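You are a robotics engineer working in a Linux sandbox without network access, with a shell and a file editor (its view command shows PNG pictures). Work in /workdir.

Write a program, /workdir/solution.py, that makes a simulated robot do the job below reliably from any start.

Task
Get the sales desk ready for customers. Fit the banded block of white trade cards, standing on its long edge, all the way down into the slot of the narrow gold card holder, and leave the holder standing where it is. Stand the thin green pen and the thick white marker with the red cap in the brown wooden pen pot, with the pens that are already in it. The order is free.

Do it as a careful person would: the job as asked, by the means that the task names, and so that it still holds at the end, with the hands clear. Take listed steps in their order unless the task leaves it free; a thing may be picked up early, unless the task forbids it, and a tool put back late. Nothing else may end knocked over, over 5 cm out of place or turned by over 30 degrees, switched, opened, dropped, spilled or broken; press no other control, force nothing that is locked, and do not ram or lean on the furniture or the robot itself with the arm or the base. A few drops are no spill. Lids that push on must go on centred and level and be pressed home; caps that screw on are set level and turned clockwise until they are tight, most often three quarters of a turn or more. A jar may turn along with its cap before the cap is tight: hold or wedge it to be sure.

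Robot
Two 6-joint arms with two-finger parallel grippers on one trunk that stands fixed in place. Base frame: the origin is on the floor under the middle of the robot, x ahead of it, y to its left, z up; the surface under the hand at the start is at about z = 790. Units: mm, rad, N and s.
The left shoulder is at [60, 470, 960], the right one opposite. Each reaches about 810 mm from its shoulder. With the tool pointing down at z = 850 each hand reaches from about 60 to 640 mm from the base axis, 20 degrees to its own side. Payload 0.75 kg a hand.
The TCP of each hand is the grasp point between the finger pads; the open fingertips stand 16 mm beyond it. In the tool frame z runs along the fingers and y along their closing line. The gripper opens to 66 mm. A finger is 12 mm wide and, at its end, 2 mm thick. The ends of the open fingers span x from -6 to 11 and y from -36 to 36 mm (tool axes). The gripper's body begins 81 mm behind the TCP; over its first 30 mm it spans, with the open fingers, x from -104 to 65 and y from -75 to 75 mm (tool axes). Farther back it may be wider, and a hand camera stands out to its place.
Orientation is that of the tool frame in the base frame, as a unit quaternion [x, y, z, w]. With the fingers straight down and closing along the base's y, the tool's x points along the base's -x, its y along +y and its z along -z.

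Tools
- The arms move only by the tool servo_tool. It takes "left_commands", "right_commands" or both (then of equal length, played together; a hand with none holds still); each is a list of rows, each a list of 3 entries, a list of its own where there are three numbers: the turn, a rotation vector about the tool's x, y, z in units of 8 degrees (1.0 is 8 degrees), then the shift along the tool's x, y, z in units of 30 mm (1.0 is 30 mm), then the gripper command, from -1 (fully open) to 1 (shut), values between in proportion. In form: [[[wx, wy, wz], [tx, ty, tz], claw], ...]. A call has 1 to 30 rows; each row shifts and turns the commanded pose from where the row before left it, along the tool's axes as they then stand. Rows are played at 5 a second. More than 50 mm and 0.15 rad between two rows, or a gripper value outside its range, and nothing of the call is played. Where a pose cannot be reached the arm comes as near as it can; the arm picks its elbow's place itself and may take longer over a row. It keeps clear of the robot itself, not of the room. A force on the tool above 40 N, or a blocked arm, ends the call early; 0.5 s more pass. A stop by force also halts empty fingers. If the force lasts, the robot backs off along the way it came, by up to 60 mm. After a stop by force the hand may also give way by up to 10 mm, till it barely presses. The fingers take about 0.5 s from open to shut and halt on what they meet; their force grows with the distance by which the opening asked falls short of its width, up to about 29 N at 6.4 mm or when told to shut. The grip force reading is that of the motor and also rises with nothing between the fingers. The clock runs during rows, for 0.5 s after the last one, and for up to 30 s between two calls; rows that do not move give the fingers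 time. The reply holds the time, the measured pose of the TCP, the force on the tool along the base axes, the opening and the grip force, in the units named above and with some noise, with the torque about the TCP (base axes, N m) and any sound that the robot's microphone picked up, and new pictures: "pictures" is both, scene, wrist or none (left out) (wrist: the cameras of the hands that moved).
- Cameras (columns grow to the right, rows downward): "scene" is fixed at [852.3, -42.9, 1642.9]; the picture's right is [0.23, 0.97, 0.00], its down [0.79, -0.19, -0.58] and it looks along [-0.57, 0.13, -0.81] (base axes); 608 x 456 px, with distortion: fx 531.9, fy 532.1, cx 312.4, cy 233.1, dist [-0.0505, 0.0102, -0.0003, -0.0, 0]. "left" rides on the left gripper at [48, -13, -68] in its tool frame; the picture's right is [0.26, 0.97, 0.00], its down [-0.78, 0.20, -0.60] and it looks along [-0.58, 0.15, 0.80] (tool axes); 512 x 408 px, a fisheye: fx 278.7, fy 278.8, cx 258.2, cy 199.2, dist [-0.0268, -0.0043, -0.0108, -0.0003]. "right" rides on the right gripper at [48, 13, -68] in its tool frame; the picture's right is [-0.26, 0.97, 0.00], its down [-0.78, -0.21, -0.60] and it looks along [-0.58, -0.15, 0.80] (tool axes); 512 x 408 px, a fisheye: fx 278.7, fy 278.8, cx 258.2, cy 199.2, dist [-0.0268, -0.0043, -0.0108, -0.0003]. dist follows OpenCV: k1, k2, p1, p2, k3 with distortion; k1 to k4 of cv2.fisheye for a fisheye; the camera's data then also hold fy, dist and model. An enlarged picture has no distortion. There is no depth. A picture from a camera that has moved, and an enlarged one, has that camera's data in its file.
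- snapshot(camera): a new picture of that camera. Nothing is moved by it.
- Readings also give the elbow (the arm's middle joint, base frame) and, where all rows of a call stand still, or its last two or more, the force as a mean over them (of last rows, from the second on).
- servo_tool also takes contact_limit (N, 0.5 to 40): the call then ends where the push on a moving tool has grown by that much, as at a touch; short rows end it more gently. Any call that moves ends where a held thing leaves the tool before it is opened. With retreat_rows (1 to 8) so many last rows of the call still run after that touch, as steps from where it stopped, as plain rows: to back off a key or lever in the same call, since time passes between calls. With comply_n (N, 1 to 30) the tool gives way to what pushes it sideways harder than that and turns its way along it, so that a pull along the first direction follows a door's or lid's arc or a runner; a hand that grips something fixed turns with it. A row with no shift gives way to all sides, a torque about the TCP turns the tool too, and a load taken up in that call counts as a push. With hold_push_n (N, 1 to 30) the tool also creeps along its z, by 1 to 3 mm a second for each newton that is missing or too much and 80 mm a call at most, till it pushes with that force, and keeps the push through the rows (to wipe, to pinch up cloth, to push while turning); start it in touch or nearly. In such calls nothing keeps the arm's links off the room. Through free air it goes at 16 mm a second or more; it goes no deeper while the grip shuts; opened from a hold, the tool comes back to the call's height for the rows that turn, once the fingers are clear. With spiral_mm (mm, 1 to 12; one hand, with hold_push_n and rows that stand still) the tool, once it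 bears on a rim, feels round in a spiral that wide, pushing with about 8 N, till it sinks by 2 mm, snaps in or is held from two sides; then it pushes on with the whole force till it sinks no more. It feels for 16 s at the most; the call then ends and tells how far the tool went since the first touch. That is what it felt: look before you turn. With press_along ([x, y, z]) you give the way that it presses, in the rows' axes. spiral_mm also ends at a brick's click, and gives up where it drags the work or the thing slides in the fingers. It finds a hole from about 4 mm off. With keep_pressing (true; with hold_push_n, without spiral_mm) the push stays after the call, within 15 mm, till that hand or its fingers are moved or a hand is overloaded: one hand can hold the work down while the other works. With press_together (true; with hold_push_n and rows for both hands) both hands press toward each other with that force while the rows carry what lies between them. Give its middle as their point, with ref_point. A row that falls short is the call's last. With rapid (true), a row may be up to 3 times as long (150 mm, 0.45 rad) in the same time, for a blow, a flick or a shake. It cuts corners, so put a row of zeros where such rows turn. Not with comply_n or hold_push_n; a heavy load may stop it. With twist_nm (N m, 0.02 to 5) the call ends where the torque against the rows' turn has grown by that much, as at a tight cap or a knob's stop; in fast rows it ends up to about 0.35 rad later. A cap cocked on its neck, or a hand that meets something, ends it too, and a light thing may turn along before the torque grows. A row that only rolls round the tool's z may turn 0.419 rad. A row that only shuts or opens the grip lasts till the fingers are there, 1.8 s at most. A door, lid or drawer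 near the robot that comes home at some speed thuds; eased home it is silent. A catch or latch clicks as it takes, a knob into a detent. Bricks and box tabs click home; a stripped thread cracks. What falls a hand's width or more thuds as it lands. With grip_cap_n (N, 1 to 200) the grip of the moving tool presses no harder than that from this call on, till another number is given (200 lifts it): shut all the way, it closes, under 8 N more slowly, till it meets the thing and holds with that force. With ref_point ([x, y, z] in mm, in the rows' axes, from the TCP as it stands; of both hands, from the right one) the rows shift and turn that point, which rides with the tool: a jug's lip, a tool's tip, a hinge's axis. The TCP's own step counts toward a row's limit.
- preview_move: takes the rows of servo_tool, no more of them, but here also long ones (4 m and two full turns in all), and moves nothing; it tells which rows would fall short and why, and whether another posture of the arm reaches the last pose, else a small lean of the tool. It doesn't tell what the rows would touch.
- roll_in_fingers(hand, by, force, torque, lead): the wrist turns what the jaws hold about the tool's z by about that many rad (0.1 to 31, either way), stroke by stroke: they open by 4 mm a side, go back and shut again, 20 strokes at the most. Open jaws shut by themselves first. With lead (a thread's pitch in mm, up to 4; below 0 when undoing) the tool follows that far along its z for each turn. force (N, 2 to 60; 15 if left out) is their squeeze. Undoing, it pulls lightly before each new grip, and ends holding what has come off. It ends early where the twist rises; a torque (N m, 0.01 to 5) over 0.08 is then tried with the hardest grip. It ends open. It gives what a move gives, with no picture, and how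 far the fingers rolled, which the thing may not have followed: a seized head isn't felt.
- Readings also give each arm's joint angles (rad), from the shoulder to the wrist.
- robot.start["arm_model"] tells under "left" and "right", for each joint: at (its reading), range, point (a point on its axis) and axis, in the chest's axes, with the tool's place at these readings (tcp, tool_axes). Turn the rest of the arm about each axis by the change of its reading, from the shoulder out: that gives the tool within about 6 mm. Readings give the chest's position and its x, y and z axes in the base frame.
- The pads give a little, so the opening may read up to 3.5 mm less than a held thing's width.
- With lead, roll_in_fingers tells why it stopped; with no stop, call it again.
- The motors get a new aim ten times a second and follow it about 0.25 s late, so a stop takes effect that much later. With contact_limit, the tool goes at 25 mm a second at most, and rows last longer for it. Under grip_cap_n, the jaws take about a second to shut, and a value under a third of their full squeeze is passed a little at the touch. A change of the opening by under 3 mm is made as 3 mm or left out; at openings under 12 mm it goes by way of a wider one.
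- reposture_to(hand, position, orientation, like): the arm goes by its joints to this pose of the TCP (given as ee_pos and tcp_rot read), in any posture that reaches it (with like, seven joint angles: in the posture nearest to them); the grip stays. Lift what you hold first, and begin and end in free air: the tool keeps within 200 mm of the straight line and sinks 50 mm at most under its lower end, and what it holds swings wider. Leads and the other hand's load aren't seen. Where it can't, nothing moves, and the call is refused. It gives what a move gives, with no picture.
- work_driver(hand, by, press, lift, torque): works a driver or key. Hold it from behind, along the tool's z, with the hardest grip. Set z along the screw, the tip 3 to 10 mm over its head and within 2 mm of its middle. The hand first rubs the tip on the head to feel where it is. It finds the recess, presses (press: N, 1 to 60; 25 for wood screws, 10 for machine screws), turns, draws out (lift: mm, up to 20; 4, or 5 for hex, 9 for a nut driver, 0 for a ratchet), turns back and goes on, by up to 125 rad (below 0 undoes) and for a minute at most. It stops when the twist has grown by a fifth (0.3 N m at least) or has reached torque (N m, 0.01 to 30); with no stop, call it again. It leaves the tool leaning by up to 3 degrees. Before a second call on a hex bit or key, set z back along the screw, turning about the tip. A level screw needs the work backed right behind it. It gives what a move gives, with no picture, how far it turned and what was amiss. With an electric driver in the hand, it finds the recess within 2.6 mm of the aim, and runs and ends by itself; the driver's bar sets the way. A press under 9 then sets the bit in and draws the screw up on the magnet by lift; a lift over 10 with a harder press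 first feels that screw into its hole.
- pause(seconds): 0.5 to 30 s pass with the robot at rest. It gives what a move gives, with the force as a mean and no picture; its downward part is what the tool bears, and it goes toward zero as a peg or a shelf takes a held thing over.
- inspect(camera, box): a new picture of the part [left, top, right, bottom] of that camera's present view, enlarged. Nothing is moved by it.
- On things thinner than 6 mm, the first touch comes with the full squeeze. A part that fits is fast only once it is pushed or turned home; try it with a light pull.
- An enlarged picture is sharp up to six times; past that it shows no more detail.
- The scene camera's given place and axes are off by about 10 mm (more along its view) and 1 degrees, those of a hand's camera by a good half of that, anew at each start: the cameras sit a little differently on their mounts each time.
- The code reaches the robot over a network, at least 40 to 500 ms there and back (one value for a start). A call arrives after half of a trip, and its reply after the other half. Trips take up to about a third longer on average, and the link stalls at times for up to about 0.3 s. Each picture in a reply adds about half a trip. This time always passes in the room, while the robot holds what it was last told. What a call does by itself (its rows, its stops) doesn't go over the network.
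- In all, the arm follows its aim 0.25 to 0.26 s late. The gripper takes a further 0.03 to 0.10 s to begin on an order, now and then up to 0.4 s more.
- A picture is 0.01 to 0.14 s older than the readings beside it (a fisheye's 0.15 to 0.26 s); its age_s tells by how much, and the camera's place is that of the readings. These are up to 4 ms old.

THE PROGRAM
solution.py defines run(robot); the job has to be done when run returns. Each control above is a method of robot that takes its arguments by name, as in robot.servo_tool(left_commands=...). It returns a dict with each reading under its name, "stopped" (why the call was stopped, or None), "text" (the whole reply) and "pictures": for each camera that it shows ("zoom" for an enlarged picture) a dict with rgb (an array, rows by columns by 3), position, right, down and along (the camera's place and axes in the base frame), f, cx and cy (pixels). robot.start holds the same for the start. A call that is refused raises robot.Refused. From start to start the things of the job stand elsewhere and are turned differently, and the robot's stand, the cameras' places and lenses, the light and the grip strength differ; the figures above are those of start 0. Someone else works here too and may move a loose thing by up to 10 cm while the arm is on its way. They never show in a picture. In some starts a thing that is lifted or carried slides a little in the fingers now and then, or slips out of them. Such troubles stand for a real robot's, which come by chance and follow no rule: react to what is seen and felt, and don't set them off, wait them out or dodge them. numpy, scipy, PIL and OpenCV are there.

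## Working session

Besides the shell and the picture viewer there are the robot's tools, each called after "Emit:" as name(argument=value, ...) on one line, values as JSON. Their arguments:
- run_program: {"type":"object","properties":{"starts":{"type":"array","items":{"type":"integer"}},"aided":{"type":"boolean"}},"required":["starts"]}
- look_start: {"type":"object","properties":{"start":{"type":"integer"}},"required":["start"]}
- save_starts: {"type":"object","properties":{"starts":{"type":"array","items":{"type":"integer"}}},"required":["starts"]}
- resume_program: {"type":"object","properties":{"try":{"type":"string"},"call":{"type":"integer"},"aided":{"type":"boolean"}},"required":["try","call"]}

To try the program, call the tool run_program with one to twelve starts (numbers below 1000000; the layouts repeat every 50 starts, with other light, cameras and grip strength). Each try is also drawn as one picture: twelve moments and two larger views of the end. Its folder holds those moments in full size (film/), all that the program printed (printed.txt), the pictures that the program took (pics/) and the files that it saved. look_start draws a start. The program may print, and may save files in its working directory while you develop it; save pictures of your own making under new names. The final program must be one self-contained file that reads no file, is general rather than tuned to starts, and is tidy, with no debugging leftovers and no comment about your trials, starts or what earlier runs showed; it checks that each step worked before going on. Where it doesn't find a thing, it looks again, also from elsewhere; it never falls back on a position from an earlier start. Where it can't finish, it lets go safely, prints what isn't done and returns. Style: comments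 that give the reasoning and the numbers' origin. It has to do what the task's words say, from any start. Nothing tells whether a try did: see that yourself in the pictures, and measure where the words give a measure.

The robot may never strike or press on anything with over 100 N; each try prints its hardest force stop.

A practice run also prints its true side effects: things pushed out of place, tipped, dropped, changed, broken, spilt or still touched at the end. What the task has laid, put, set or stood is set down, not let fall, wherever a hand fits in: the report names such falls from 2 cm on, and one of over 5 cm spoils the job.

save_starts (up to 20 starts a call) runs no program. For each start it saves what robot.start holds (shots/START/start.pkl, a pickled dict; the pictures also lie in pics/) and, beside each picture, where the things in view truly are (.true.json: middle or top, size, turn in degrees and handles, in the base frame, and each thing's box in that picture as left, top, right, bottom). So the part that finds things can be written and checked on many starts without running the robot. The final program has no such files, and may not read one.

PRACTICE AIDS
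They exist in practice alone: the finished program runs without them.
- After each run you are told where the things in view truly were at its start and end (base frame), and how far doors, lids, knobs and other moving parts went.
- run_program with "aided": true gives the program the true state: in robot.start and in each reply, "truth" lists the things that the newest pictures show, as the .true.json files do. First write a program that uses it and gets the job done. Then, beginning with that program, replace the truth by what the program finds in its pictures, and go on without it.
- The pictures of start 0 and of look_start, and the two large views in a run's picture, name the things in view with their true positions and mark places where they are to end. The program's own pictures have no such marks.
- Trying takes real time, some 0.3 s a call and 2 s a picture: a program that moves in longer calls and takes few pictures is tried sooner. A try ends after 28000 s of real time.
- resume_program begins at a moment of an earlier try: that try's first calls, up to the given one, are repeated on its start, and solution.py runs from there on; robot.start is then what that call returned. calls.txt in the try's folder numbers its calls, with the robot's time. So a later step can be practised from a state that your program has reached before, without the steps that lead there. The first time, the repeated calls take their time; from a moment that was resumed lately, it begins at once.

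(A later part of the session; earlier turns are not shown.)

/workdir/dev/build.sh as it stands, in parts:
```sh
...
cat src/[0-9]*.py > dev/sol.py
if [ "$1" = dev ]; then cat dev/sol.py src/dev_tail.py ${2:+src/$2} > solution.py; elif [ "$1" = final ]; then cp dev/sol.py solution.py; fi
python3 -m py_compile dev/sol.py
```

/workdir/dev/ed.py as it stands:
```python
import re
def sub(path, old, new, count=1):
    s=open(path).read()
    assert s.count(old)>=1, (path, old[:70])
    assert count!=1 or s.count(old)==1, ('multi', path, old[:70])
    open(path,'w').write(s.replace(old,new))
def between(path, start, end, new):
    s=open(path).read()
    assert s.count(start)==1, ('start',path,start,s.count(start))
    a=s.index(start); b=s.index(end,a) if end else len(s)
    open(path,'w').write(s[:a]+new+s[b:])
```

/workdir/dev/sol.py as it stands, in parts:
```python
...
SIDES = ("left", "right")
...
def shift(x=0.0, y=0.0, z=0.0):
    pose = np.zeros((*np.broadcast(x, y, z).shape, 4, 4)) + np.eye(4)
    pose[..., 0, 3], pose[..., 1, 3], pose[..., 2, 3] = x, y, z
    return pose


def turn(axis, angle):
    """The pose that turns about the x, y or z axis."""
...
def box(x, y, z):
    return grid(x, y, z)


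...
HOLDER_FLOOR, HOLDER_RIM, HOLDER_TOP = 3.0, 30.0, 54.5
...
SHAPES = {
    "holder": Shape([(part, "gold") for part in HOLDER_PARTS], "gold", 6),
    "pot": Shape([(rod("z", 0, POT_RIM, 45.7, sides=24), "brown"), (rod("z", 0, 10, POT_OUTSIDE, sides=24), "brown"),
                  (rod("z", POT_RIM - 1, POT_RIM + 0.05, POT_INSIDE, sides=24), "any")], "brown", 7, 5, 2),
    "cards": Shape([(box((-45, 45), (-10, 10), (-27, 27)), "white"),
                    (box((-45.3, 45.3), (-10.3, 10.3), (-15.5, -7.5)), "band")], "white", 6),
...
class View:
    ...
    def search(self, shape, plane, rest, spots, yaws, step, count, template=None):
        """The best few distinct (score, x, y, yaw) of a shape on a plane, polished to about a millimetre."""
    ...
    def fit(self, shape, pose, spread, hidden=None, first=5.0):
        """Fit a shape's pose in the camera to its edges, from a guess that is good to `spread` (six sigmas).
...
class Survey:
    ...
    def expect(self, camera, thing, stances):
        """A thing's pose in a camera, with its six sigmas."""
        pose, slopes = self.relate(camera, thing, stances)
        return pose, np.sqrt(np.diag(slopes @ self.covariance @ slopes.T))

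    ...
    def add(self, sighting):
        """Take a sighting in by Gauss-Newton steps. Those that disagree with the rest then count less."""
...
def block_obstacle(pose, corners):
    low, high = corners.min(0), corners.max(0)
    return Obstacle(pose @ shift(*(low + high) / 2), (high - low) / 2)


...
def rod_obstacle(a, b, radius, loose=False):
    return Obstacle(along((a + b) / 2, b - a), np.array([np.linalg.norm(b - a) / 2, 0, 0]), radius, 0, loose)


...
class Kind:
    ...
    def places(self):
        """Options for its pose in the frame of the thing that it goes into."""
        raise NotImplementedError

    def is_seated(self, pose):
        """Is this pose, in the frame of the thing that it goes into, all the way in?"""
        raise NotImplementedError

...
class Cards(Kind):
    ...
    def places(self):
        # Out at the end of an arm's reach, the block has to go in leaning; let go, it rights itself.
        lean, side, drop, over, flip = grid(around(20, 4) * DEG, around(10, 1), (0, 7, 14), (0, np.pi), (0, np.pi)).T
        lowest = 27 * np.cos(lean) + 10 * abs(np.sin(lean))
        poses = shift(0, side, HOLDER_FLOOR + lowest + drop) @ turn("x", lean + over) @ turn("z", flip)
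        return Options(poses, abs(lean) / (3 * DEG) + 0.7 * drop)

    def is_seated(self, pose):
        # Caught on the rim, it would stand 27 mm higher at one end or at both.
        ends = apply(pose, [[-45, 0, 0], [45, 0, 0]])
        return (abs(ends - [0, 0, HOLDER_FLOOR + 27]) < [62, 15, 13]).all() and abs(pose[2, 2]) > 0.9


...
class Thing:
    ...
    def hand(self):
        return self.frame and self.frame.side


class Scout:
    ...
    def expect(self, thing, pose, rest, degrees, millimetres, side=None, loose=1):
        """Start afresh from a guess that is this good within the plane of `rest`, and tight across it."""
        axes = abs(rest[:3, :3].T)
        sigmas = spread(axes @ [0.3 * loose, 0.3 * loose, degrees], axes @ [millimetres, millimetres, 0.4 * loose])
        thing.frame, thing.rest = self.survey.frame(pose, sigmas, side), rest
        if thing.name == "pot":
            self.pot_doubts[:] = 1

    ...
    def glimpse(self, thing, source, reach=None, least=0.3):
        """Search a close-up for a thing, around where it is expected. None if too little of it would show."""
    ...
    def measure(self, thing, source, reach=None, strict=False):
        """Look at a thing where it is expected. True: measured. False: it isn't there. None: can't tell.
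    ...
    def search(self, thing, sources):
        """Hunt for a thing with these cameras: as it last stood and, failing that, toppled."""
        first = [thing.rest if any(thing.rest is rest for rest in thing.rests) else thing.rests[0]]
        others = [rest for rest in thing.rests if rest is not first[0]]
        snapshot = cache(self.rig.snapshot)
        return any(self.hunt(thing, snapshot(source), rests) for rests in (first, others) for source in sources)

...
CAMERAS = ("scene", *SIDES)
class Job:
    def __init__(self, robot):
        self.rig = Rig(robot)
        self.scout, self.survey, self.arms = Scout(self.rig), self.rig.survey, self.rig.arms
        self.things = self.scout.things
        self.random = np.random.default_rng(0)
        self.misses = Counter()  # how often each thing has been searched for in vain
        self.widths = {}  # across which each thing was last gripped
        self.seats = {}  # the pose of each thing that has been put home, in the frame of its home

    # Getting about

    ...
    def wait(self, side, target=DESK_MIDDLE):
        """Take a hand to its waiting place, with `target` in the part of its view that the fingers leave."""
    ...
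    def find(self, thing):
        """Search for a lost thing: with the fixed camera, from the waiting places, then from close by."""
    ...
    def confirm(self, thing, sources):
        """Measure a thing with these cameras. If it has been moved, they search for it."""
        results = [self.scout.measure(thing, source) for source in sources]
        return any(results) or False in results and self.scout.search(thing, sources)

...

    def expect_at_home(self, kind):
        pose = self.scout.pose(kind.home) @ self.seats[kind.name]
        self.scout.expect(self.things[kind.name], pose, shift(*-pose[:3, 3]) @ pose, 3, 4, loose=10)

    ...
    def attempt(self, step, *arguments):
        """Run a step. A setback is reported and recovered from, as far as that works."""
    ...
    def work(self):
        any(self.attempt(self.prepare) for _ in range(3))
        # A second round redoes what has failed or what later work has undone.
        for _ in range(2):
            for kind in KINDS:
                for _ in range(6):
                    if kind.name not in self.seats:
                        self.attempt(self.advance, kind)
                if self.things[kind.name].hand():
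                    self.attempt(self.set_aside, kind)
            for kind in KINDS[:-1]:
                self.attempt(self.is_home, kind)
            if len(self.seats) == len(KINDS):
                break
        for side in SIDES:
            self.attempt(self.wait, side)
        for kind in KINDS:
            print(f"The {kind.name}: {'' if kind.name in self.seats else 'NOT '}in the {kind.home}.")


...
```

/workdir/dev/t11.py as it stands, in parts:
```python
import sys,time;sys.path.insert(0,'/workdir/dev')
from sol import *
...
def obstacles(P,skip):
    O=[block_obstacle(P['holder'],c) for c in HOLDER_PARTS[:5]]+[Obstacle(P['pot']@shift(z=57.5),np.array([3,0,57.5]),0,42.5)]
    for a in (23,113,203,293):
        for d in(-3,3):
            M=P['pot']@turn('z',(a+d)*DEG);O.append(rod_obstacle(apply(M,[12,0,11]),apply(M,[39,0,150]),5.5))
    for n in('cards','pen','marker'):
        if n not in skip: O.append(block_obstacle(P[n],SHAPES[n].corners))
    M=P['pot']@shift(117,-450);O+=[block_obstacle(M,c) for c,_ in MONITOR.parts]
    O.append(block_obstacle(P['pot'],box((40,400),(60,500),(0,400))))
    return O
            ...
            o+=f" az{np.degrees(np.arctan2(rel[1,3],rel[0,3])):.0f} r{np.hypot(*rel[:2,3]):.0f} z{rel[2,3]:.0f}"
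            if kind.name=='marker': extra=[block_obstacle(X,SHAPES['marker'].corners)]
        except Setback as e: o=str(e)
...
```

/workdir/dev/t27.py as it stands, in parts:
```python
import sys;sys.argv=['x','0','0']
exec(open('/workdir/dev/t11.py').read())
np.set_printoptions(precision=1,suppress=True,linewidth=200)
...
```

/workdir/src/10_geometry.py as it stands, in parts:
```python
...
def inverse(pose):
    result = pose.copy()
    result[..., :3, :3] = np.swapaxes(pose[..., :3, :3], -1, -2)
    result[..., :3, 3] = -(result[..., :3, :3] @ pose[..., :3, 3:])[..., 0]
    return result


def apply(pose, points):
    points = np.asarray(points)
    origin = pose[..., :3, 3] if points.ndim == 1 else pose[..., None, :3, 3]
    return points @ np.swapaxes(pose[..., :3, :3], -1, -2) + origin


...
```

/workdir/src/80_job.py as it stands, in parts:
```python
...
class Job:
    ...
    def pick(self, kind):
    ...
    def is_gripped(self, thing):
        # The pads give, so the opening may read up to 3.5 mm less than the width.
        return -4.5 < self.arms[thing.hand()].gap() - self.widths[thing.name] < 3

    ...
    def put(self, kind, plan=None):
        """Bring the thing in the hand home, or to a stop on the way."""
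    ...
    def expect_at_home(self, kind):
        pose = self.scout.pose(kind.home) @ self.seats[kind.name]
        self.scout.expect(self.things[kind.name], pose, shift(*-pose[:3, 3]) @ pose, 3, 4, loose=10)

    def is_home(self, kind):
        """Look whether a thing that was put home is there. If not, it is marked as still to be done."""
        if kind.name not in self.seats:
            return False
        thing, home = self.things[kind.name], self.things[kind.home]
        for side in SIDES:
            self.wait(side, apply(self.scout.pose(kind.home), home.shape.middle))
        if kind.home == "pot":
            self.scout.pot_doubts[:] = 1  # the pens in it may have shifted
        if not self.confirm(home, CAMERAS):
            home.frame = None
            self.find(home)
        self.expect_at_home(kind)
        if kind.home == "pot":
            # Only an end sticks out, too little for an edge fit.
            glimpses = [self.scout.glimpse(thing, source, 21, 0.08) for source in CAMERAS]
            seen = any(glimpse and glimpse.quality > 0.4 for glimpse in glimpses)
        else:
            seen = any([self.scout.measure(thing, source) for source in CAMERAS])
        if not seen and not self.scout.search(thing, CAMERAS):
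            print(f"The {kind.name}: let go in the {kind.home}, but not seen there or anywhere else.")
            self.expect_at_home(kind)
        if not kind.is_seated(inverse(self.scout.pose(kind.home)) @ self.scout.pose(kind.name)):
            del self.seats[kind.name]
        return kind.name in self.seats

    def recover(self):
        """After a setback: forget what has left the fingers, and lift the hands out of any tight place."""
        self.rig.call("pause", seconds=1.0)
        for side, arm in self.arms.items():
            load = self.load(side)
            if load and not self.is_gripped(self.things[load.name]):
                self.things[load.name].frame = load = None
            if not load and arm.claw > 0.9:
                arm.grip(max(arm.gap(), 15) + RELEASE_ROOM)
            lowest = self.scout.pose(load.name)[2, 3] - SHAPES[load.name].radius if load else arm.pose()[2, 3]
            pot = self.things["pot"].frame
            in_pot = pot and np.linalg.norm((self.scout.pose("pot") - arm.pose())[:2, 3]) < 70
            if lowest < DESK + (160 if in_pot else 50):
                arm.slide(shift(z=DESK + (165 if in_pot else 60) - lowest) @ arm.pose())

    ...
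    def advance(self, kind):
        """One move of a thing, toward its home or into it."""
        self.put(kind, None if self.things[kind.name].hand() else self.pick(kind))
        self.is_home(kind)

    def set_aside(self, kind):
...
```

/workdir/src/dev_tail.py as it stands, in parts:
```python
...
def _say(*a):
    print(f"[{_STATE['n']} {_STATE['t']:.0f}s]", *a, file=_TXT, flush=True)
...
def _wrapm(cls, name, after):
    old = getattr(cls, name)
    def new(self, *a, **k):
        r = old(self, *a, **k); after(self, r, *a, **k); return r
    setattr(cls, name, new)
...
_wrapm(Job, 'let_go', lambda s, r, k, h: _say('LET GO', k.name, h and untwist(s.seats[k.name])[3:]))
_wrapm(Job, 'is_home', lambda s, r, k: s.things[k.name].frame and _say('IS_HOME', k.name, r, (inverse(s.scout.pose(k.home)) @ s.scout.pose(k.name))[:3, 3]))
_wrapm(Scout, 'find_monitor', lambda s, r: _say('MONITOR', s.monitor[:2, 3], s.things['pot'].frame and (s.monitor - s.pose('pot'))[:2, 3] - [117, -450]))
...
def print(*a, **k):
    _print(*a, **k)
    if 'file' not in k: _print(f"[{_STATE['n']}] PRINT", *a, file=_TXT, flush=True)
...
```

```bash
cd /workdir; export OMP_NUM_THREADS=1; cat > /tmp/e3.py <<'EOF'
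import sys;sys.path.insert(0,'/workdir/dev')
from ed import *
sub('dev/t11.py',"np.array([3,0,57.5]),0,42.5)","np.array([4,0,57.5]),0,44)")
sub('dev/t11.py',"apply(M,[39,0,150]),5.5))","apply(M,[39,0,150]),5.5,True))")
sub('dev/t11.py',"box((40,400),(60,500),(0,400))","box((50,400),(70,600),(0,400))")
sub('dev/t11.py',"extra=[block_obstacle(X,SHAPES['marker'].corners)]","extra=[rod_obstacle(*apply(X,[[-58,0,0],[58,0,0]]),14,True)]")
sub('src/80_job.py','''            if load and not self.is_gripped(self.things[load.name]):
                self.things[load.name].frame = load = None
''','''            if load and not self.is_gripped(self.things[load.name]):
                self.note_loss(load)
                load = None
''')
sub('src/80_job.py','''    def recover(self):
''','''    def note_loss(self, kind):
        """A thing has left the fingers. Right over its home it may well have dropped in: that is checked next."""
        pose, self.things[kind.name].frame = self.scout.pose(kind.name), None
        if self.things[kind.home].frame:
            pose = inverse(self.scout.pose(kind.home)) @ pose
            pose[2, 3] = kind.places().poses[:, 2, 3].min()
            if kind.is_seated(pose):
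                self.seats[kind.name] = pose
                self.expect_at_home(kind)

    def recover(self):
''')
sub('src/80_job.py','''        self.put(kind, None if self.things[kind.name].hand() else self.pick(kind))
        self.is_home(kind)
''','''        if kind.name not in self.seats:
            self.put(kind, None if self.things[kind.name].hand() else self.pick(kind))
        if not self.is_home(kind) ...
''') if 0 else None
EOF
python3 /tmp/e3.py; dev/build.sh; (timeout 550 python3 dev/t11.py 0 15 v > /tmp/a.txt &  timeout 550 python3 dev/t11.py 15 30 v > /tmp/b.txt; wait); cat /tmp/a.txt /tmp/b.txt | cut -c1-260
```

```text
0 cards 6.5 | l 0.9 tilt20 hd-46 xz-0.3 q[-5. 66. 16.] | HOME l 5.5 tilt23 hd-30 xz-0.3 q[-12.  45.  62.] az-90 r3 z31 1s
0 marker 12.4 | r 0.0 tilt0 hd-112 xz0.0 q[  -0.   55. -111.] | relay r 12.4 tilt0 hd-90 xz0.0 q[  -0.   72. -123.] at [410. -30.] || l 2.0 tilt45 hd-0 xz0.7 q[-52.  60. -79.] | l 3.4 tilt45 hd-23 xz-0.7 q[ 6. 47. -3.] az70 r25 z77 3s
0 pen 10.6 | l 0.0 tilt0 hd-82 xz0.0 q[   0.   76. -134.] | relay l 10.6 tilt0 hd120 xz0.0 q[-0. 61. 69.] at [410. 180.] || l 2.6 tilt30 hd30 xz-0.5 q[-36.  59. 110.] | l 1.1 tilt65 hd-39 xz0.9 q[ 64.  26. 104.] az160 r27 z81 3s
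1 cards 13.3 | l 3.5 tilt50 hd-97 xz-0.8 q[ 47.  49. -69.] | HOME l 9.8 tilt50 hd-24 xz-0.8 q[-85.  25. 117.] az-90 r4 z38 1s
1 marker 12.4 | r 0.0 tilt0 hd104 xz0.0 q[ 0. 67. 10.] | relay r 12.4 tilt0 hd-120 xz0.0 q[  -0.   70. -107.] at [ 440. -120.] || l 2.0 tilt45 hd-30 xz0.7 q[ -49.   35. -109.] | l 3.3 tilt45 hd-23 xz-0.7 q[ 12.  47. -12.] az70 r25 z77 3s
1 pen 10.8 | l 0.2 tilt0 hd-11 xz0.0 q[ -0.  81. -68.] | relay l 10.6 tilt0 hd-165 xz0.0 q[  0.  74. 141.] at [500. 150.] || l 2.6 tilt30 hd-75 xz-0.5 q[ 37.  41. -77.] | l 1.0 tilt65 hd-39 xz0.9 q[-112.  -33.  -82.] az160 r27 z81 3s
2 cards 8.7 | r 1.8 tilt40 hd132 xz-0.6 q[  36.   92. -119.] | HOME r 6.9 tilt41 hd9 xz-0.6 q[-34.  53.  37.] az-90 r3 z31 1s
2 marker 11.5 | r 0.0 tilt0 hd109 xz0.0 q[  0.  72. -11.] | relay r 11.5 tilt0 hd60 xz0.0 q[ 0. 77. 73.] at [460. -90.] || l 2.1 tilt45 hd-30 xz0.7 q[ -51.   31. -107.] | l 2.4 tilt45 hd-23 xz-0.7 q[ 7. 54. -5.] az70 r25 z77 2s
2 pen 7.1 | l 5.7 tilt30 hd21 xz-0.5 q[-31.  67.  80.] | HOME l 1.3 tilt65 hd-39 xz0.9 q[ 60.  29. 108.] az160 r27 z81 1s
3 cards 13.0 | r 2.8 tilt50 hd116 xz-0.8 q[  55.   67. -107.] | HOME r 10.1 tilt52 hd59 xz-0.7 q[ 26.  28. -13.] az-90 r4 z32 1s
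3 marker 12.4 | r 0.0 tilt0 hd-121 xz0.0 q[  -0.   72. -117.] | relay r 12.4 tilt0 hd60 xz0.0 q[ 0. 70. 72.] at [ 440. -120.] || l 2.0 tilt45 hd-30 xz0.7 q[ -49.   35. -109.] | l 3.4 tilt45 hd-23 xz-0.7 q[ 6. 47. -3.] az70 r25 z77 3s
3 pen 3.7 | l 2.7 tilt30 hd-1 xz-0.5 q[-41.  37.  84.] | HOME l 1.1 tilt65 hd-39 xz0.9 q[ 64.  26. 104.] az160 r27 z81 1s
4 cards 6.0 | r 0.4 tilt20 hd63 xz-0.3 q[  6.  46. -15.] | HOME r 5.6 tilt23 hd93 xz-0.3 q[ 22.  74. -41.] az-90 r3 z31 1s
4 marker 12.0 | r 0.0 tilt0 hd-4 xz0.0 q[ -0.  56. 114.] | relay r 12.0 tilt0 hd-90 xz0.0 q[  -0.   71. -123.] at [409. -30.] || l 2.0 tilt45 hd-0 xz0.7 q[-52.  60. -79.] | l 3.0 tilt45 hd-23 xz-0.7 q[-0. 49.  5.] az70 r25 z77 3s
4 pen 6.4 | l 5.3 tilt30 hd118 xz-0.5 q[ -6. 113. 167.] | HOME l 1.2 tilt65 hd-6 xz0.9 q[ -64.   30. -104.] az155 r27 z81 1s
5 cards 5.7 | r 0.1 tilt10 hd39 xz-0.2 q[ 1. 73. -5.] | HOME r 5.6 tilt13 hd168 xz-0.2 q[ 10.  94. -87.] az-90 r3 z31 1s
5 marker 14.7 | r 0.0 tilt0 hd12 xz0.0 q[-0. 69. 98.] | relay r 14.7 tilt0 hd30 xz0.0 q[-0. 84. 97.] at [ 520. -120.] || l 3.2 tilt45 hd-60 xz0.7 q[ 20.  24. 154.] | l 2.6 tilt45 hd-23 xz-0.7 q[ 2. 57.  2.] az70 r25 z77 2s
5 pen 7.0 | l 5.5 tilt30 hd-73 xz0.5 q[ 27.  46. 124.] | HOME l 1.5 tilt65 hd-6 xz-0.9 q[ 125.  -29. -115.] az155 r27 z81 1s
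6 cards 6.5 | l 0.5 tilt20 hd-94 xz-0.3 q[ 17.  62. -54.] | HOME l 6.0 tilt23 hd-4 xz-0.3 q[-18.  73.  83.] az-90 r3 z31 1s
6 marker 13.6 | r 0.0 tilt0 hd144 xz0.0 q[  0.  61. -31.] | relay r 13.6 tilt0 hd75 xz0.0 q[ 0. 68. 64.] at [390. -90.] || l 2.0 tilt45 hd-15 xz0.7 q[-53.  51. -89.] | l 4.5 tilt45 hd-17 xz-0.7 q[-13.  46.  14.] az-110 r25 z86 3s
6 pen 5.3 | l 4.1 tilt30 hd123 xz-0.5 q[ -8. 111. 165.] | HOME l 1.1 tilt65 hd-39 xz0.9 q[ 68.  24. 101.] az160 r27 z81 1s
7 cards 5.0 | r 0.0 tilt0 hd151 xz0.0 q[  0.  66. -13.] | HOME r 5.0 tilt12 hd-15 xz0.0 q[-12.  79.  -5.] az-90 r3 z31 1s
7 marker 13.6 | r 0.0 tilt0 hd-8 xz0.0 q[ -0.  59. 101.] | relay r 13.6 tilt0 hd-120 xz0.0 q[ -0.  58. -95.] at [ 360. -150.] || l 2.1 tilt45 hd-30 xz0.7 q[ -51.   42. -101.] | l 4.5 tilt45 hd-17 xz-0.7 q[-13.  46.  14.] az-110 r25 z86 3s
7 pen 3.8 | l 2.7 tilt30 hd0 xz-0.5 q[-44.  38.  90.] | HOME l 1.1 tilt65 hd-39 xz0.9 q[ 68.  24. 101.] az160 r27 z81 1s
8 cards 6.7 | r 0.4 tilt20 hd45 xz-0.3 q[-1. 43.  2.] | HOME r 6.3 tilt23 hd37 xz-0.3 q[ -6.  67. -15.] az-90 r3 z31 1s
8 marker 12.4 | r 0.0 tilt0 hd127 xz0.0 q[ 0. 62. -1.] | relay r 12.4 tilt0 hd-120 xz0.0 q[  -0.   67. -101.] at [ 440. -120.] || l 2.0 tilt45 hd-30 xz0.7 q[ -49.   35. -109.] | l 3.3 tilt45 hd-23 xz-0.7 q[ 12.  47. -12.] az70 r25 z77 3s
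8 pen 6.9 | l 5.6 tilt30 hd23 xz-0.5 q[-34.  58.  92.] | HOME l 1.3 tilt65 hd-39 xz0.9 q[-111.  -32.  -84.] az160 r27 z81 1s
9 cards 11.4 | l 5.9 tilt22 hd-1 xz-0.3 q[-18.  75.  84.] | HOME l 5.6 tilt23 hd8 xz-0.3 q[-18.  61.  19.] az-90 r3 z31 1s
9 marker 11.5 | r 0.0 tilt0 hd-112 xz0.0 q[  -0.   77. -142.] | relay r 11.5 tilt0 hd60 xz0.0 q[ 0. 77. 73.] at [459. -90.] || l 2.1 tilt45 hd-30 xz0.7 q[ -51.   31. -107.] | l 2.5 tilt45 hd-23 xz-0.7 q[ 12.  53. -12.] az70 r25 z77 2s
9 pen 7.3 | l 5.8 tilt45 hd-34 xz-0.7 q[-28. -18.  19.] | HOME l 1.5 tilt50 hd-38 xz0.8 q[ 33.  47. 133.] az160 r27 z81 1s
10 cards 6.9 | r 0.5 tilt20 hd-63 xz-0.3 q[-19.  75. 122.] | HOME r 6.4 tilt21 hd-18 xz-0.3 q[-21.  83.  61.] az-90 r3 z31 1s
10 marker 12.6 | r 0.0 tilt0 hd25 xz0.0 q[-0. 67. 91.] | relay r 12.6 tilt0 hd-120 xz0.0 q[  -0.   61. -100.] at [ 410. -150.] || l 2.2 tilt45 hd-30 xz0.7 q[ -47.   40. -109.] | l 3.4 tilt45 hd-23 xz-0.7 q[ 6. 47. -3.] az70 r25 z77 3s
10 pen 9.5 | l 8.2 tilt30 hd-60 xz-0.5 q[ 33.  20. -52.] | HOME l 1.4 tilt65 hd-39 xz0.9 q[ 66.  26. 103.] az160 r27 z81 1s
11 cards 24.9 | r 1.9 tilt40 hd108 xz-0.6 q[  44.   68. -101.] | HOME r 23.1 tilt44 hd82 xz-0.6 q[ 40.  69. -96.] az-90 r10 z46 1s
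11 marker 11.5 | r 0.0 tilt0 hd-29 xz0.0 q[ -0.  65. 131.] | relay r 11.5 tilt0 hd60 xz0.0 q[ 0. 77. 73.] at [460. -90.] || l 2.1 tilt45 hd-30 xz0.7 q[ -51.   31. -107.] | l 2.4 tilt45 hd-23 xz-0.7 q[ 7. 54. -5.] az70 r25 z77 2s
11 pen 3.6 | l 2.5 tilt30 hd-124 xz-0.5 q[  30.   76. -109.] | HOME l 1.0 tilt65 hd-39 xz0.9 q[ 59.  29. 110.] az160 r27 z81 1s
12 cards 6.4 | r 0.5 tilt20 hd100 xz-0.3 q[ 19.  67. -70.] | HOME r 5.9 tilt23 hd77 xz-0.3 q[ 17.  72. -81.] az-90 r3 z31 1s
12 marker 12.4 | r 0.0 tilt0 hd21 xz0.0 q[-0. 61. 93.] | relay r 12.4 tilt0 hd90 xz0.0 q[ 0. 72. 56.] at [410. -30.] || l 2.0 tilt45 hd-0 xz0.7 q[-52.  60. -79.] | l 3.4 tilt45 hd-23 xz-0.7 q[ 6. 47. -3.] az70 r25 z77 3s
12 pen 7.0 | l 5.6 tilt30 hd6 xz-0.5 q[-37.  44.  81.] | HOME l 1.4 tilt65 hd-39 xz0.9 q[ 66.  26. 103.] az160 r27 z81 1s
13 cards 7.9 | r 2.0 tilt30 hd-28 xz-0.5 q[-30.  83.  87.] | HOME r 5.9 tilt32 hd48 xz-0.5 q[-2. 46. 27.] az-90 r3 z31 1s
13 marker 11.4 | r 0.0 tilt0 hd133 xz0.0 q[  0.  72. -23.] | relay r 11.4 tilt0 hd75 xz0.0 q[ 0. 76. 66.] at [460. -60.] || l 2.0 tilt45 hd-15 xz0.7 q[-53.  44. -94.] | l 2.4 tilt45 hd-23 xz-0.7 q[ 7. 54. -5.] az70 r25 z77 2s
13 pen 7.5 | l 6.1 tilt30 hd-54 xz-0.5 q[ 32.  28. -55.] | HOME l 1.3 tilt65 hd-39 xz0.9 q[ 60.  29. 108.] az160 r27 z81 1s
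14 cards 7.0 | r 1.1 tilt30 hd-4 xz-0.5 q[-30.  52.  67.] | HOME r 5.9 tilt32 hd67 xz-0.5 q[ 11.  51. -44.] az-90 r3 z31 1s
14 marker 12.4 | r 0.0 tilt0 hd122 xz0.0 q[  0.  73. -12.] | relay r 12.4 tilt0 hd-90 xz0.0 q[  -0.   72. -123.] at [410. -30.] || l 2.0 tilt45 hd-0 xz0.7 q[-52.  60. -79.] | l 3.3 tilt45 hd-23 xz-0.7 q[ 12.  47. -12.] az70 r25 z77 3s
14 pen 6.4 | l 5.4 tilt30 hd-8 xz-0.5 q[-38.  20.  59.] | HOME l 1.0 tilt65 hd-39 xz0.9 q[-112.  -33.  -82.] az160 r27 z81 1s
15 cards 13.1 | r 0.0 tilt0 hd-125 xz0.0 q[  -0.   80. -111.] | relay r 13.1 tilt0 hd-165 xz0.0 q[  0.  80. -55.] at [410. -60.] || l 0.5 tilt20 hd-75 xz0.3 q[  8.  62. 156.] | l 5.6 tilt23 hd-23 xz0.3 q[  -7.   51. -131.] az-90 r3 z31 1s
15 marker 12.4 | r 0.0 tilt0 hd-133 xz0.0 q[  -0.   55. -116.] | relay r 12.4 tilt0 hd60 xz0.0 q[ 0. 70. 72.] at [ 440. -120.] || l 2.0 tilt45 hd-30 xz0.7 q[ -49.   35. -109.] | l 3.4 tilt45 hd-23 xz-0.7 q[ 6. 47. -3.] az70 r25 z77 3s
15 pen 3.5 | l 2.5 tilt30 hd-153 xz-0.5 q[  23.   85. -136.] | HOME l 1.1 tilt65 hd-39 xz0.9 q[ 64.  26. 104.] az160 r27 z81 1s
16 cards 5.7 | l 0.6 tilt10 hd-72 xz-0.2 q[  3.  77. -16.] | HOME l 5.1 tilt16 hd145 xz-0.2 q[   2.  100. -121.] az-90 r3 z31 1s
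16 marker 11.8 | r 0.0 tilt0 hd25 xz0.0 q[-0. 58. 92.] | relay r 11.8 tilt0 hd-90 xz0.0 q[  -0.   72. -124.] at [359. -30.] || l 2.0 tilt45 hd-0 xz0.7 q[-52.  62. -74.] | l 2.8 tilt45 hd67 xz-0.7 q[-46. 107.  95.] az160 r25 z77 4s
16 pen 12.1 | l 11.4 tilt33 hd-97 xz-0.5 q[  42.   55. -143.] | HOME l 0.7 tilt65 hd51 xz0.9 q[-65.  93. -88.] az-110 r27 z81 1s
17 cards 13.1 | r 0.1 tilt10 hd35 xz-0.2 q[-1. 69.  7.] | relay r 13.0 tilt10 hd-60 xz-0.2 q[ -9.  86. 114.] at [410. -60.] || l 0.4 tilt20 hd-60 xz-0.3 q[ 2. 61. -4.] | l 5.6 tilt23 hd-18 xz-0.3 q[-12.  65.  -1.] az-90 r3 z31 1s
17 marker 12.4 | r 0.0 tilt0 hd101 xz0.0 q[ 0. 59. 10.] | relay r 12.4 tilt0 hd-90 xz0.0 q[  -0.   72. -123.] at [410. -30.] || l 2.0 tilt45 hd-0 xz0.7 q[-52.  60. -79.] | l 3.4 tilt45 hd-23 xz-0.7 q[ 6. 47. -3.] az70 r25 z77 3s
17 pen 7.0 | l 5.7 tilt30 hd-10 xz-0.5 q[-42.  35.  83.] | HOME l 1.4 tilt65 hd-39 xz0.9 q[ 66.  26. 103.] az160 r27 z81 1s
18 cards 7.1 | r 1.1 tilt30 hd79 xz-0.5 q[ 34.  45. -74.] | HOME r 5.9 tilt32 hd29 xz-0.5 q[-10.  49.  -5.] az-90 r3 z31 1s
18 marker 11.5 | r 0.0 tilt0 hd-30 xz0.0 q[ -0.  65. 128.] | relay r 11.5 tilt0 hd-120 xz0.0 q[  -0.   69. -102.] at [ 460. -120.] || l 2.1 tilt45 hd-30 xz0.7 q[ -46.   35. -113.] | l 2.4 tilt45 hd-23 xz-0.7 q[ 7. 54. -5.] az70 r25 z77 2s
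18 pen 6.8 | l 5.5 tilt30 hd-56 xz-0.5 q[ 24.  35. -44.] | HOME l 1.3 tilt65 hd-39 xz0.9 q[ 60.  29. 108.] az160 r27 z81 1s
19 cards 5.3 | r 0.1 tilt10 hd25 xz-0.2 q[-5. 48. 23.] | HOME r 5.2 tilt16 hd-15 xz-0.2 q[-15.  80.  24.] az-90 r3 z31 1s
19 marker 12.8 | r 0.0 tilt0 hd118 xz0.0 q[  0.  60. -14.] | relay r 12.8 tilt0 hd-120 xz0.0 q[  -0.   59. -103.] at [ 360. -150.] || l 2.1 tilt45 hd-30 xz0.7 q[ -51.   42. -101.] | l 3.7 tilt45 hd-17 xz-0.7 q[-18.  50.  21.] az-110 r25 z86 3s
19 pen 3.7 | l 2.6 tilt30 hd31 xz-0.5 q[-32.  69. 113.] | HOME l 1.2 tilt65 hd-6 xz0.9 q[111. -33.  83.] az155 r27 z81 1s
20 cards 7.3 | r 0.9 tilt30 hd39 xz-0.5 q[-5. 51.  9.] | HOME r 6.4 tilt32 hd69 xz-0.5 q[ 19.  33. -56.] az-90 r3 z31 1s
20 marker 12.6 | r 0.0 tilt0 hd-142 xz0.0 q[  -0.   74. -100.] | relay r 12.6 tilt0 hd-0 xz0.0 q[ -0.  78. 133.] at [470. -90.] || l 2.2 tilt45 hd-90 xz0.7 q[ 49.  45. 101.] | l 3.4 tilt45 hd-23 xz-0.7 q[ 6. 47. -3.] az70 r25 z77 3s
20 pen 7.0 | l 5.7 tilt30 hd4 xz-0.5 q[-42.  41.  92.] | HOME l 1.4 tilt65 hd-39 xz0.9 q[ 66.  26. 103.] az160 r27 z81 1s
21 cards 15.3 | r 0.1 tilt10 hd-10 xz0.2 q[  -7.   75. -138.] | relay r 15.2 tilt10 hd105 xz0.2 q[  9.  83. 118.] at [460. -30.] || l 0.5 tilt20 hd-75 xz0.3 q[ 10.  65. 150.] | l 5.7 tilt23 hd27 xz0.3 q[ -23.   69. -134.] az-90 r3 z31 1s
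21 marker 11.9 | r 0.2 tilt15 hd7 xz0.3 q[  -9.   63. -144.] | relay r 11.6 tilt15 hd90 xz0.3 q[ 14.  59. 123.] at [460. -90.] || l 2.1 tilt45 hd-90 xz0.7 q[ 50.  44. 100.] | l 2.4 tilt45 hd-23 xz-0.7 q[ 12.  53. -12.] az70 r25 z77 2s
21 pen 3.5 | l 2.5 tilt30 hd-131 xz-0.5 q[  27.   76. -129.] | HOME l 0.9 tilt65 hd-39 xz0.9 q[ 64.  35. 103.] az160 r27 z81 1s
22 cards 5.0 | r 0.0 tilt0 hd10 xz0.0 q[ -0.  82. 118.] | HOME r 5.0 tilt8 hd116 xz0.0 q[ 8. 77. 19.] az-90 r3 z31 1s
22 marker 14.7 | r 0.0 tilt0 hd2 xz0.0 q[ -0.  56. 119.] | relay r 14.7 tilt0 hd-0 xz0.0 q[ -0.  79. 129.] at [500. -60.] || l 2.8 tilt45 hd-90 xz0.7 q[49. 49. 99.] | l 4.0 tilt45 hd-23 xz-0.7 q[ 6. 47. -3.] az70 r25 z77 3s
22 pen 6.4 | l 5.3 tilt30 hd71 xz-0.5 q[-23.  99. 142.] | HOME l 1.1 tilt65 hd-39 xz0.9 q[ 64.  26. 104.] az160 r27 z81 1s
23 cards 8.5 | r 1.4 tilt30 hd38 xz-0.5 q[-14.  30.  25.] | HOME r 7.1 tilt31 hd-20 xz-0.5 q[-31.  88.  79.] az-90 r3 z31 1s
23 marker 11.8 | r 0.0 tilt0 hd150 xz0.0 q[  0.  67. -36.] | relay r 11.8 tilt0 hd-105 xz0.0 q[  -0.   64. -109.] at [389. -90.] || l 2.0 tilt45 hd-15 xz0.7 q[-53.  51. -89.] | l 2.8 tilt45 hd67 xz-0.7 q[-46. 107.  95.] az160 r25 z77 3s
23 pen 3.3 | l 2.6 tilt30 hd6 xz-0.5 q[-40.  45.  94.] | HOME l 0.7 tilt65 hd51 xz0.9 q[-65.  93. -88.] az-110 r27 z81 1s
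24 cards 6.0 | r 0.5 tilt20 hd-100 xz-0.3 q[-12.  90. 144.] | HOME r 5.5 tilt23 hd23 xz-0.3 q[-17.  63.  16.] az-90 r3 z31 1s
24 marker 11.5 | l 5.8 tilt45 hd-71 xz-0.7 q[ 3. 36. -4.] | HOME l 5.7 tilt45 hd-17 xz0.7 q[ -13.   45. -166.] az-110 r25 z86 0s
24 pen 7.6 | l 6.2 tilt30 hd7 xz-0.5 q[-37.  45.  82.] | HOME l 1.4 tilt65 hd-39 xz0.9 q[ 69.  23. 100.] az160 r27 z81 1s
25 cards 5.0 | r 0.0 tilt0 hd-13 xz0.0 q[ -0.  60. 137.] | HOME r 5.0 tilt12 hd83 xz0.0 q[   6.   73. -121.] az-90 r3 z31 1s
25 marker 12.7 | r 0.0 tilt0 hd99 xz0.0 q[ 0. 64.  7.] | relay r 12.7 tilt0 hd-105 xz0.0 q[  -0.   64. -110.] at [390. -90.] || l 2.0 tilt45 hd-15 xz0.7 q[-53.  51. -89.] | l 3.7 tilt45 hd-17 xz-0.7 q[-18.  50.  21.] az-110 r25 z86 3s
25 pen 3.8 | l 2.6 tilt30 hd19 xz-0.5 q[-36.  58. 110.] | HOME l 1.2 tilt65 hd-6 xz0.9 q[111. -33.  83.] az155 r27 z81 1s
26 cards 14.2 | r 1.0 tilt30 hd0 xz-0.5 q[-22.  54.  46.] | relay r 13.2 tilt30 hd105 xz-0.5 q[ 29.  69. -73.] at [460.   0.] || l 0.5 tilt20 hd-75 xz-0.3 q[ 11.  62. -33.] | l 5.5 tilt23 hd-58 xz-0.3 q[ 14.  54. -67.] az-90 r3 z31 2s
26 marker 11.4 | r 0.0 tilt0 hd-133 xz0.0 q[  -0.   65. -109.] | relay r 11.4 tilt0 hd-105 xz0.0 q[  -0.   75. -114.] at [460. -60.] || l 2.0 tilt45 hd-15 xz0.7 q[-53.  44. -94.] | l 2.4 tilt45 hd-23 xz-0.7 q[ 7. 54. -5.] az70 r25 z77 2s
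26 pen 6.9 | l 5.6 tilt30 hd58 xz-0.5 q[-28.  86. 118.] | HOME l 1.3 tilt65 hd-39 xz0.9 q[ 60.  29. 108.] az160 r27 z81 1s
27 cards 4.9 | r 0.0 tilt0 hd121 xz0.0 q[ 0. 63.  2.] | HOME r 4.9 tilt12 hd36 xz0.0 q[-2. 74. 99.] az-90 r3 z31 1s
27 marker 12.0 | r 0.0 tilt0 hd-36 xz0.0 q[ -0.  77. 151.] | relay r 12.0 tilt0 hd60 xz0.0 q[ 0. 66. 75.] at [ 410. -120.] || l 2.0 tilt45 hd-30 xz0.7 q[ -52.   36. -103.] | l 3.0 tilt45 hd-23 xz-0.7 q[-0. 49.  5.] az70 r25 z77 3s
27 pen 10.5 | l 8.8 tilt30 hd-54 xz-0.5 q[ 25.  19. -37.] | HOME l 1.7 tilt65 hd-6 xz0.9 q[ -65.   30. -103.] az155 r27 z81 1s
28 cards 8.7 | r 1.1 tilt30 hd-47 xz-0.5 q[-31.  76. 102.] | HOME r 7.6 tilt31 hd-22 xz-0.5 q[-31.  88.  75.] az-90 r3 z31 1s
28 marker 12.0 | r 0.0 tilt0 hd108 xz0.0 q[ 0. 57. -3.] | relay r 12.0 tilt0 hd-120 xz0.0 q[ -0.  65. -98.] at [ 410. -120.] || l 2.0 tilt45 hd-30 xz0.7 q[ -52.   36. -103.] | l 3.0 tilt45 hd-23 xz-0.7 q[-0. 49.  5.] az70 r25 z77 3s
28 pen 12.1 | l 10.7 tilt31 hd-81 xz0.5 q[37. 43. 83.] | HOME l 1.4 tilt65 hd-6 xz-0.9 q[-63.  30.  75.] az155 r27 z81 1s
29 cards 7.5 | l 1.4 tilt30 hd-108 xz-0.5 q[ 26.  67. -62.] | HOME l 6.1 tilt32 hd18 xz-0.5 q[-34.  67.  69.] az-90 r3 z31 1s
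29 marker 12.0 | r 0.0 tilt0 hd89 xz0.0 q[ 0. 56. 25.] | relay r 12.0 tilt0 hd60 xz0.0 q[ 0. 70. 72.] at [ 440. -120.] || l 2.0 tilt45 hd-30 xz0.7 q[ -49.   35. -109.] | l 3.0 tilt45 hd-23 xz-0.7 q[-0. 49.  5.] az70 r25 z77 3s
29 pen 18.0 | l 16.2 tilt47 hd-67 xz-0.7 q[  71.   33. -122.] | HOME l 1.7 tilt50 hd-7 xz0.8 q[ -30.   44. -137.] az155 r27 z81 1s
```

```bash
cd /workdir; export OMP_NUM_THREADS=1; cat > /tmp/e4.py <<'EOF'
import sys;sys.path.insert(0,'/workdir/dev')
from ed import *
between('src/80_job.py','    def expect_at_home(self, kind):','    def note_loss(self, kind):','''    def expect_at_home(self, kind, offset=np.eye(4)):
        pose = self.scout.pose(kind.home) @ offset @ self.seats[kind.name]
        self.scout.expect(self.things[kind.name], pose, shift(*-pose[:3, 3]) @ pose, 3, 4, loose=10)

    def spot_at_home(self, kind):
        """Does a camera show the thing in its home, or caught on the rim?"""
        thing = self.things[kind.name]
        if kind.home == "pot":
            # Only an end sticks out, too little for an edge fit.
            self.expect_at_home(kind)
            glimpses = (self.scout.glimpse(thing, source, 21, 0.08) for source in CAMERAS)
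            return any(glimpse and glimpse.quality > 0.4 for glimpse in glimpses)
        rise = HOLDER_RIM - HOLDER_FLOOR
        for offset in (np.eye(4), shift(z=rise), *(shift(z=rise / 2) @ turn("y", np.array([-1, 1]) * rise / 90))):
            self.expect_at_home(kind, offset)
            if any([self.scout.measure(thing, source) for source in CAMERAS]):
                return True
        return False

    def check_home(self, kind):
        """Look whether a thing that was put home is there. If not, it is marked as still to be done."""
        if kind.name not in self.seats:
            return
        home = self.things[kind.home]
        self.verified.discard(kind.name)
        self.find(home)
        for side in SIDES:
            self.wait(side, apply(self.scout.pose(kind.home), home.shape.middle))
        if kind.home == "pot":
            self.scout.pot_doubts[:] = 1  # the pens in it may have shifted
        if not self.confirm(home, CAMERAS):
            home.frame = None
            self.find(home)
        if not (self.spot_at_home(kind) or self.scout.search(self.things[kind.name], CAMERAS)):
            self.expect_at_home(kind)  # it isn't anywhere else, so it will be hidden in there
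        elif kind.is_seated(inverse(self.scout.pose(kind.home)) @ self.scout.pose(kind.name)):
            self.verified.add(kind.name)
        else:
            del self.seats[kind.name]

''')
sub('src/80_job.py','''else self.pick(kind))
        self.is_home(kind)
''','''else self.pick(kind))
''')
sub('src/80_job.py','''                        self.attempt(self.advance, kind)
''','''                        self.attempt(self.advance, kind)
                        self.attempt(self.check_home, kind)
''')
sub('src/80_job.py','self.attempt(self.is_home, kind)','self.attempt(self.check_home, kind)')
sub('src/80_job.py','''            print(f"The {kind.name}: {'' if kind.name in self.seats else 'NOT '}in the {kind.home}.")
''','''            state = "NOT" if kind.name not in self.seats else "seen" if kind.name in self.verified else "let go, unseen,"
            print(f"The {kind.name}: {state} in the {kind.home}.")
''')
sub('src/80_job.py','''in the frame of its home
''','''in the frame of its home
        self.verified = set()  # those of them that a camera has shown there
''')
sub('src/dev_tail.py',"""_wrapm(Job, 'is_home', lambda s, r, k: s.things[k.name].frame and _say('IS_HOME', k.name, r,""","""_wrapm(Job, 'check_home', lambda s, r, k: s.things[k.name].frame and _say('IS_HOME', k.name, k.name in s.verified,""")
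EOF
python3 /tmp/e4.py; dev/build.sh dev; timeout 200 python3 dev/fake.py 0 2>&1 | tail -5; cp -r src dev/src_010; cp dev/sol.py dev/sol010.py
```

```text
(no output)
```

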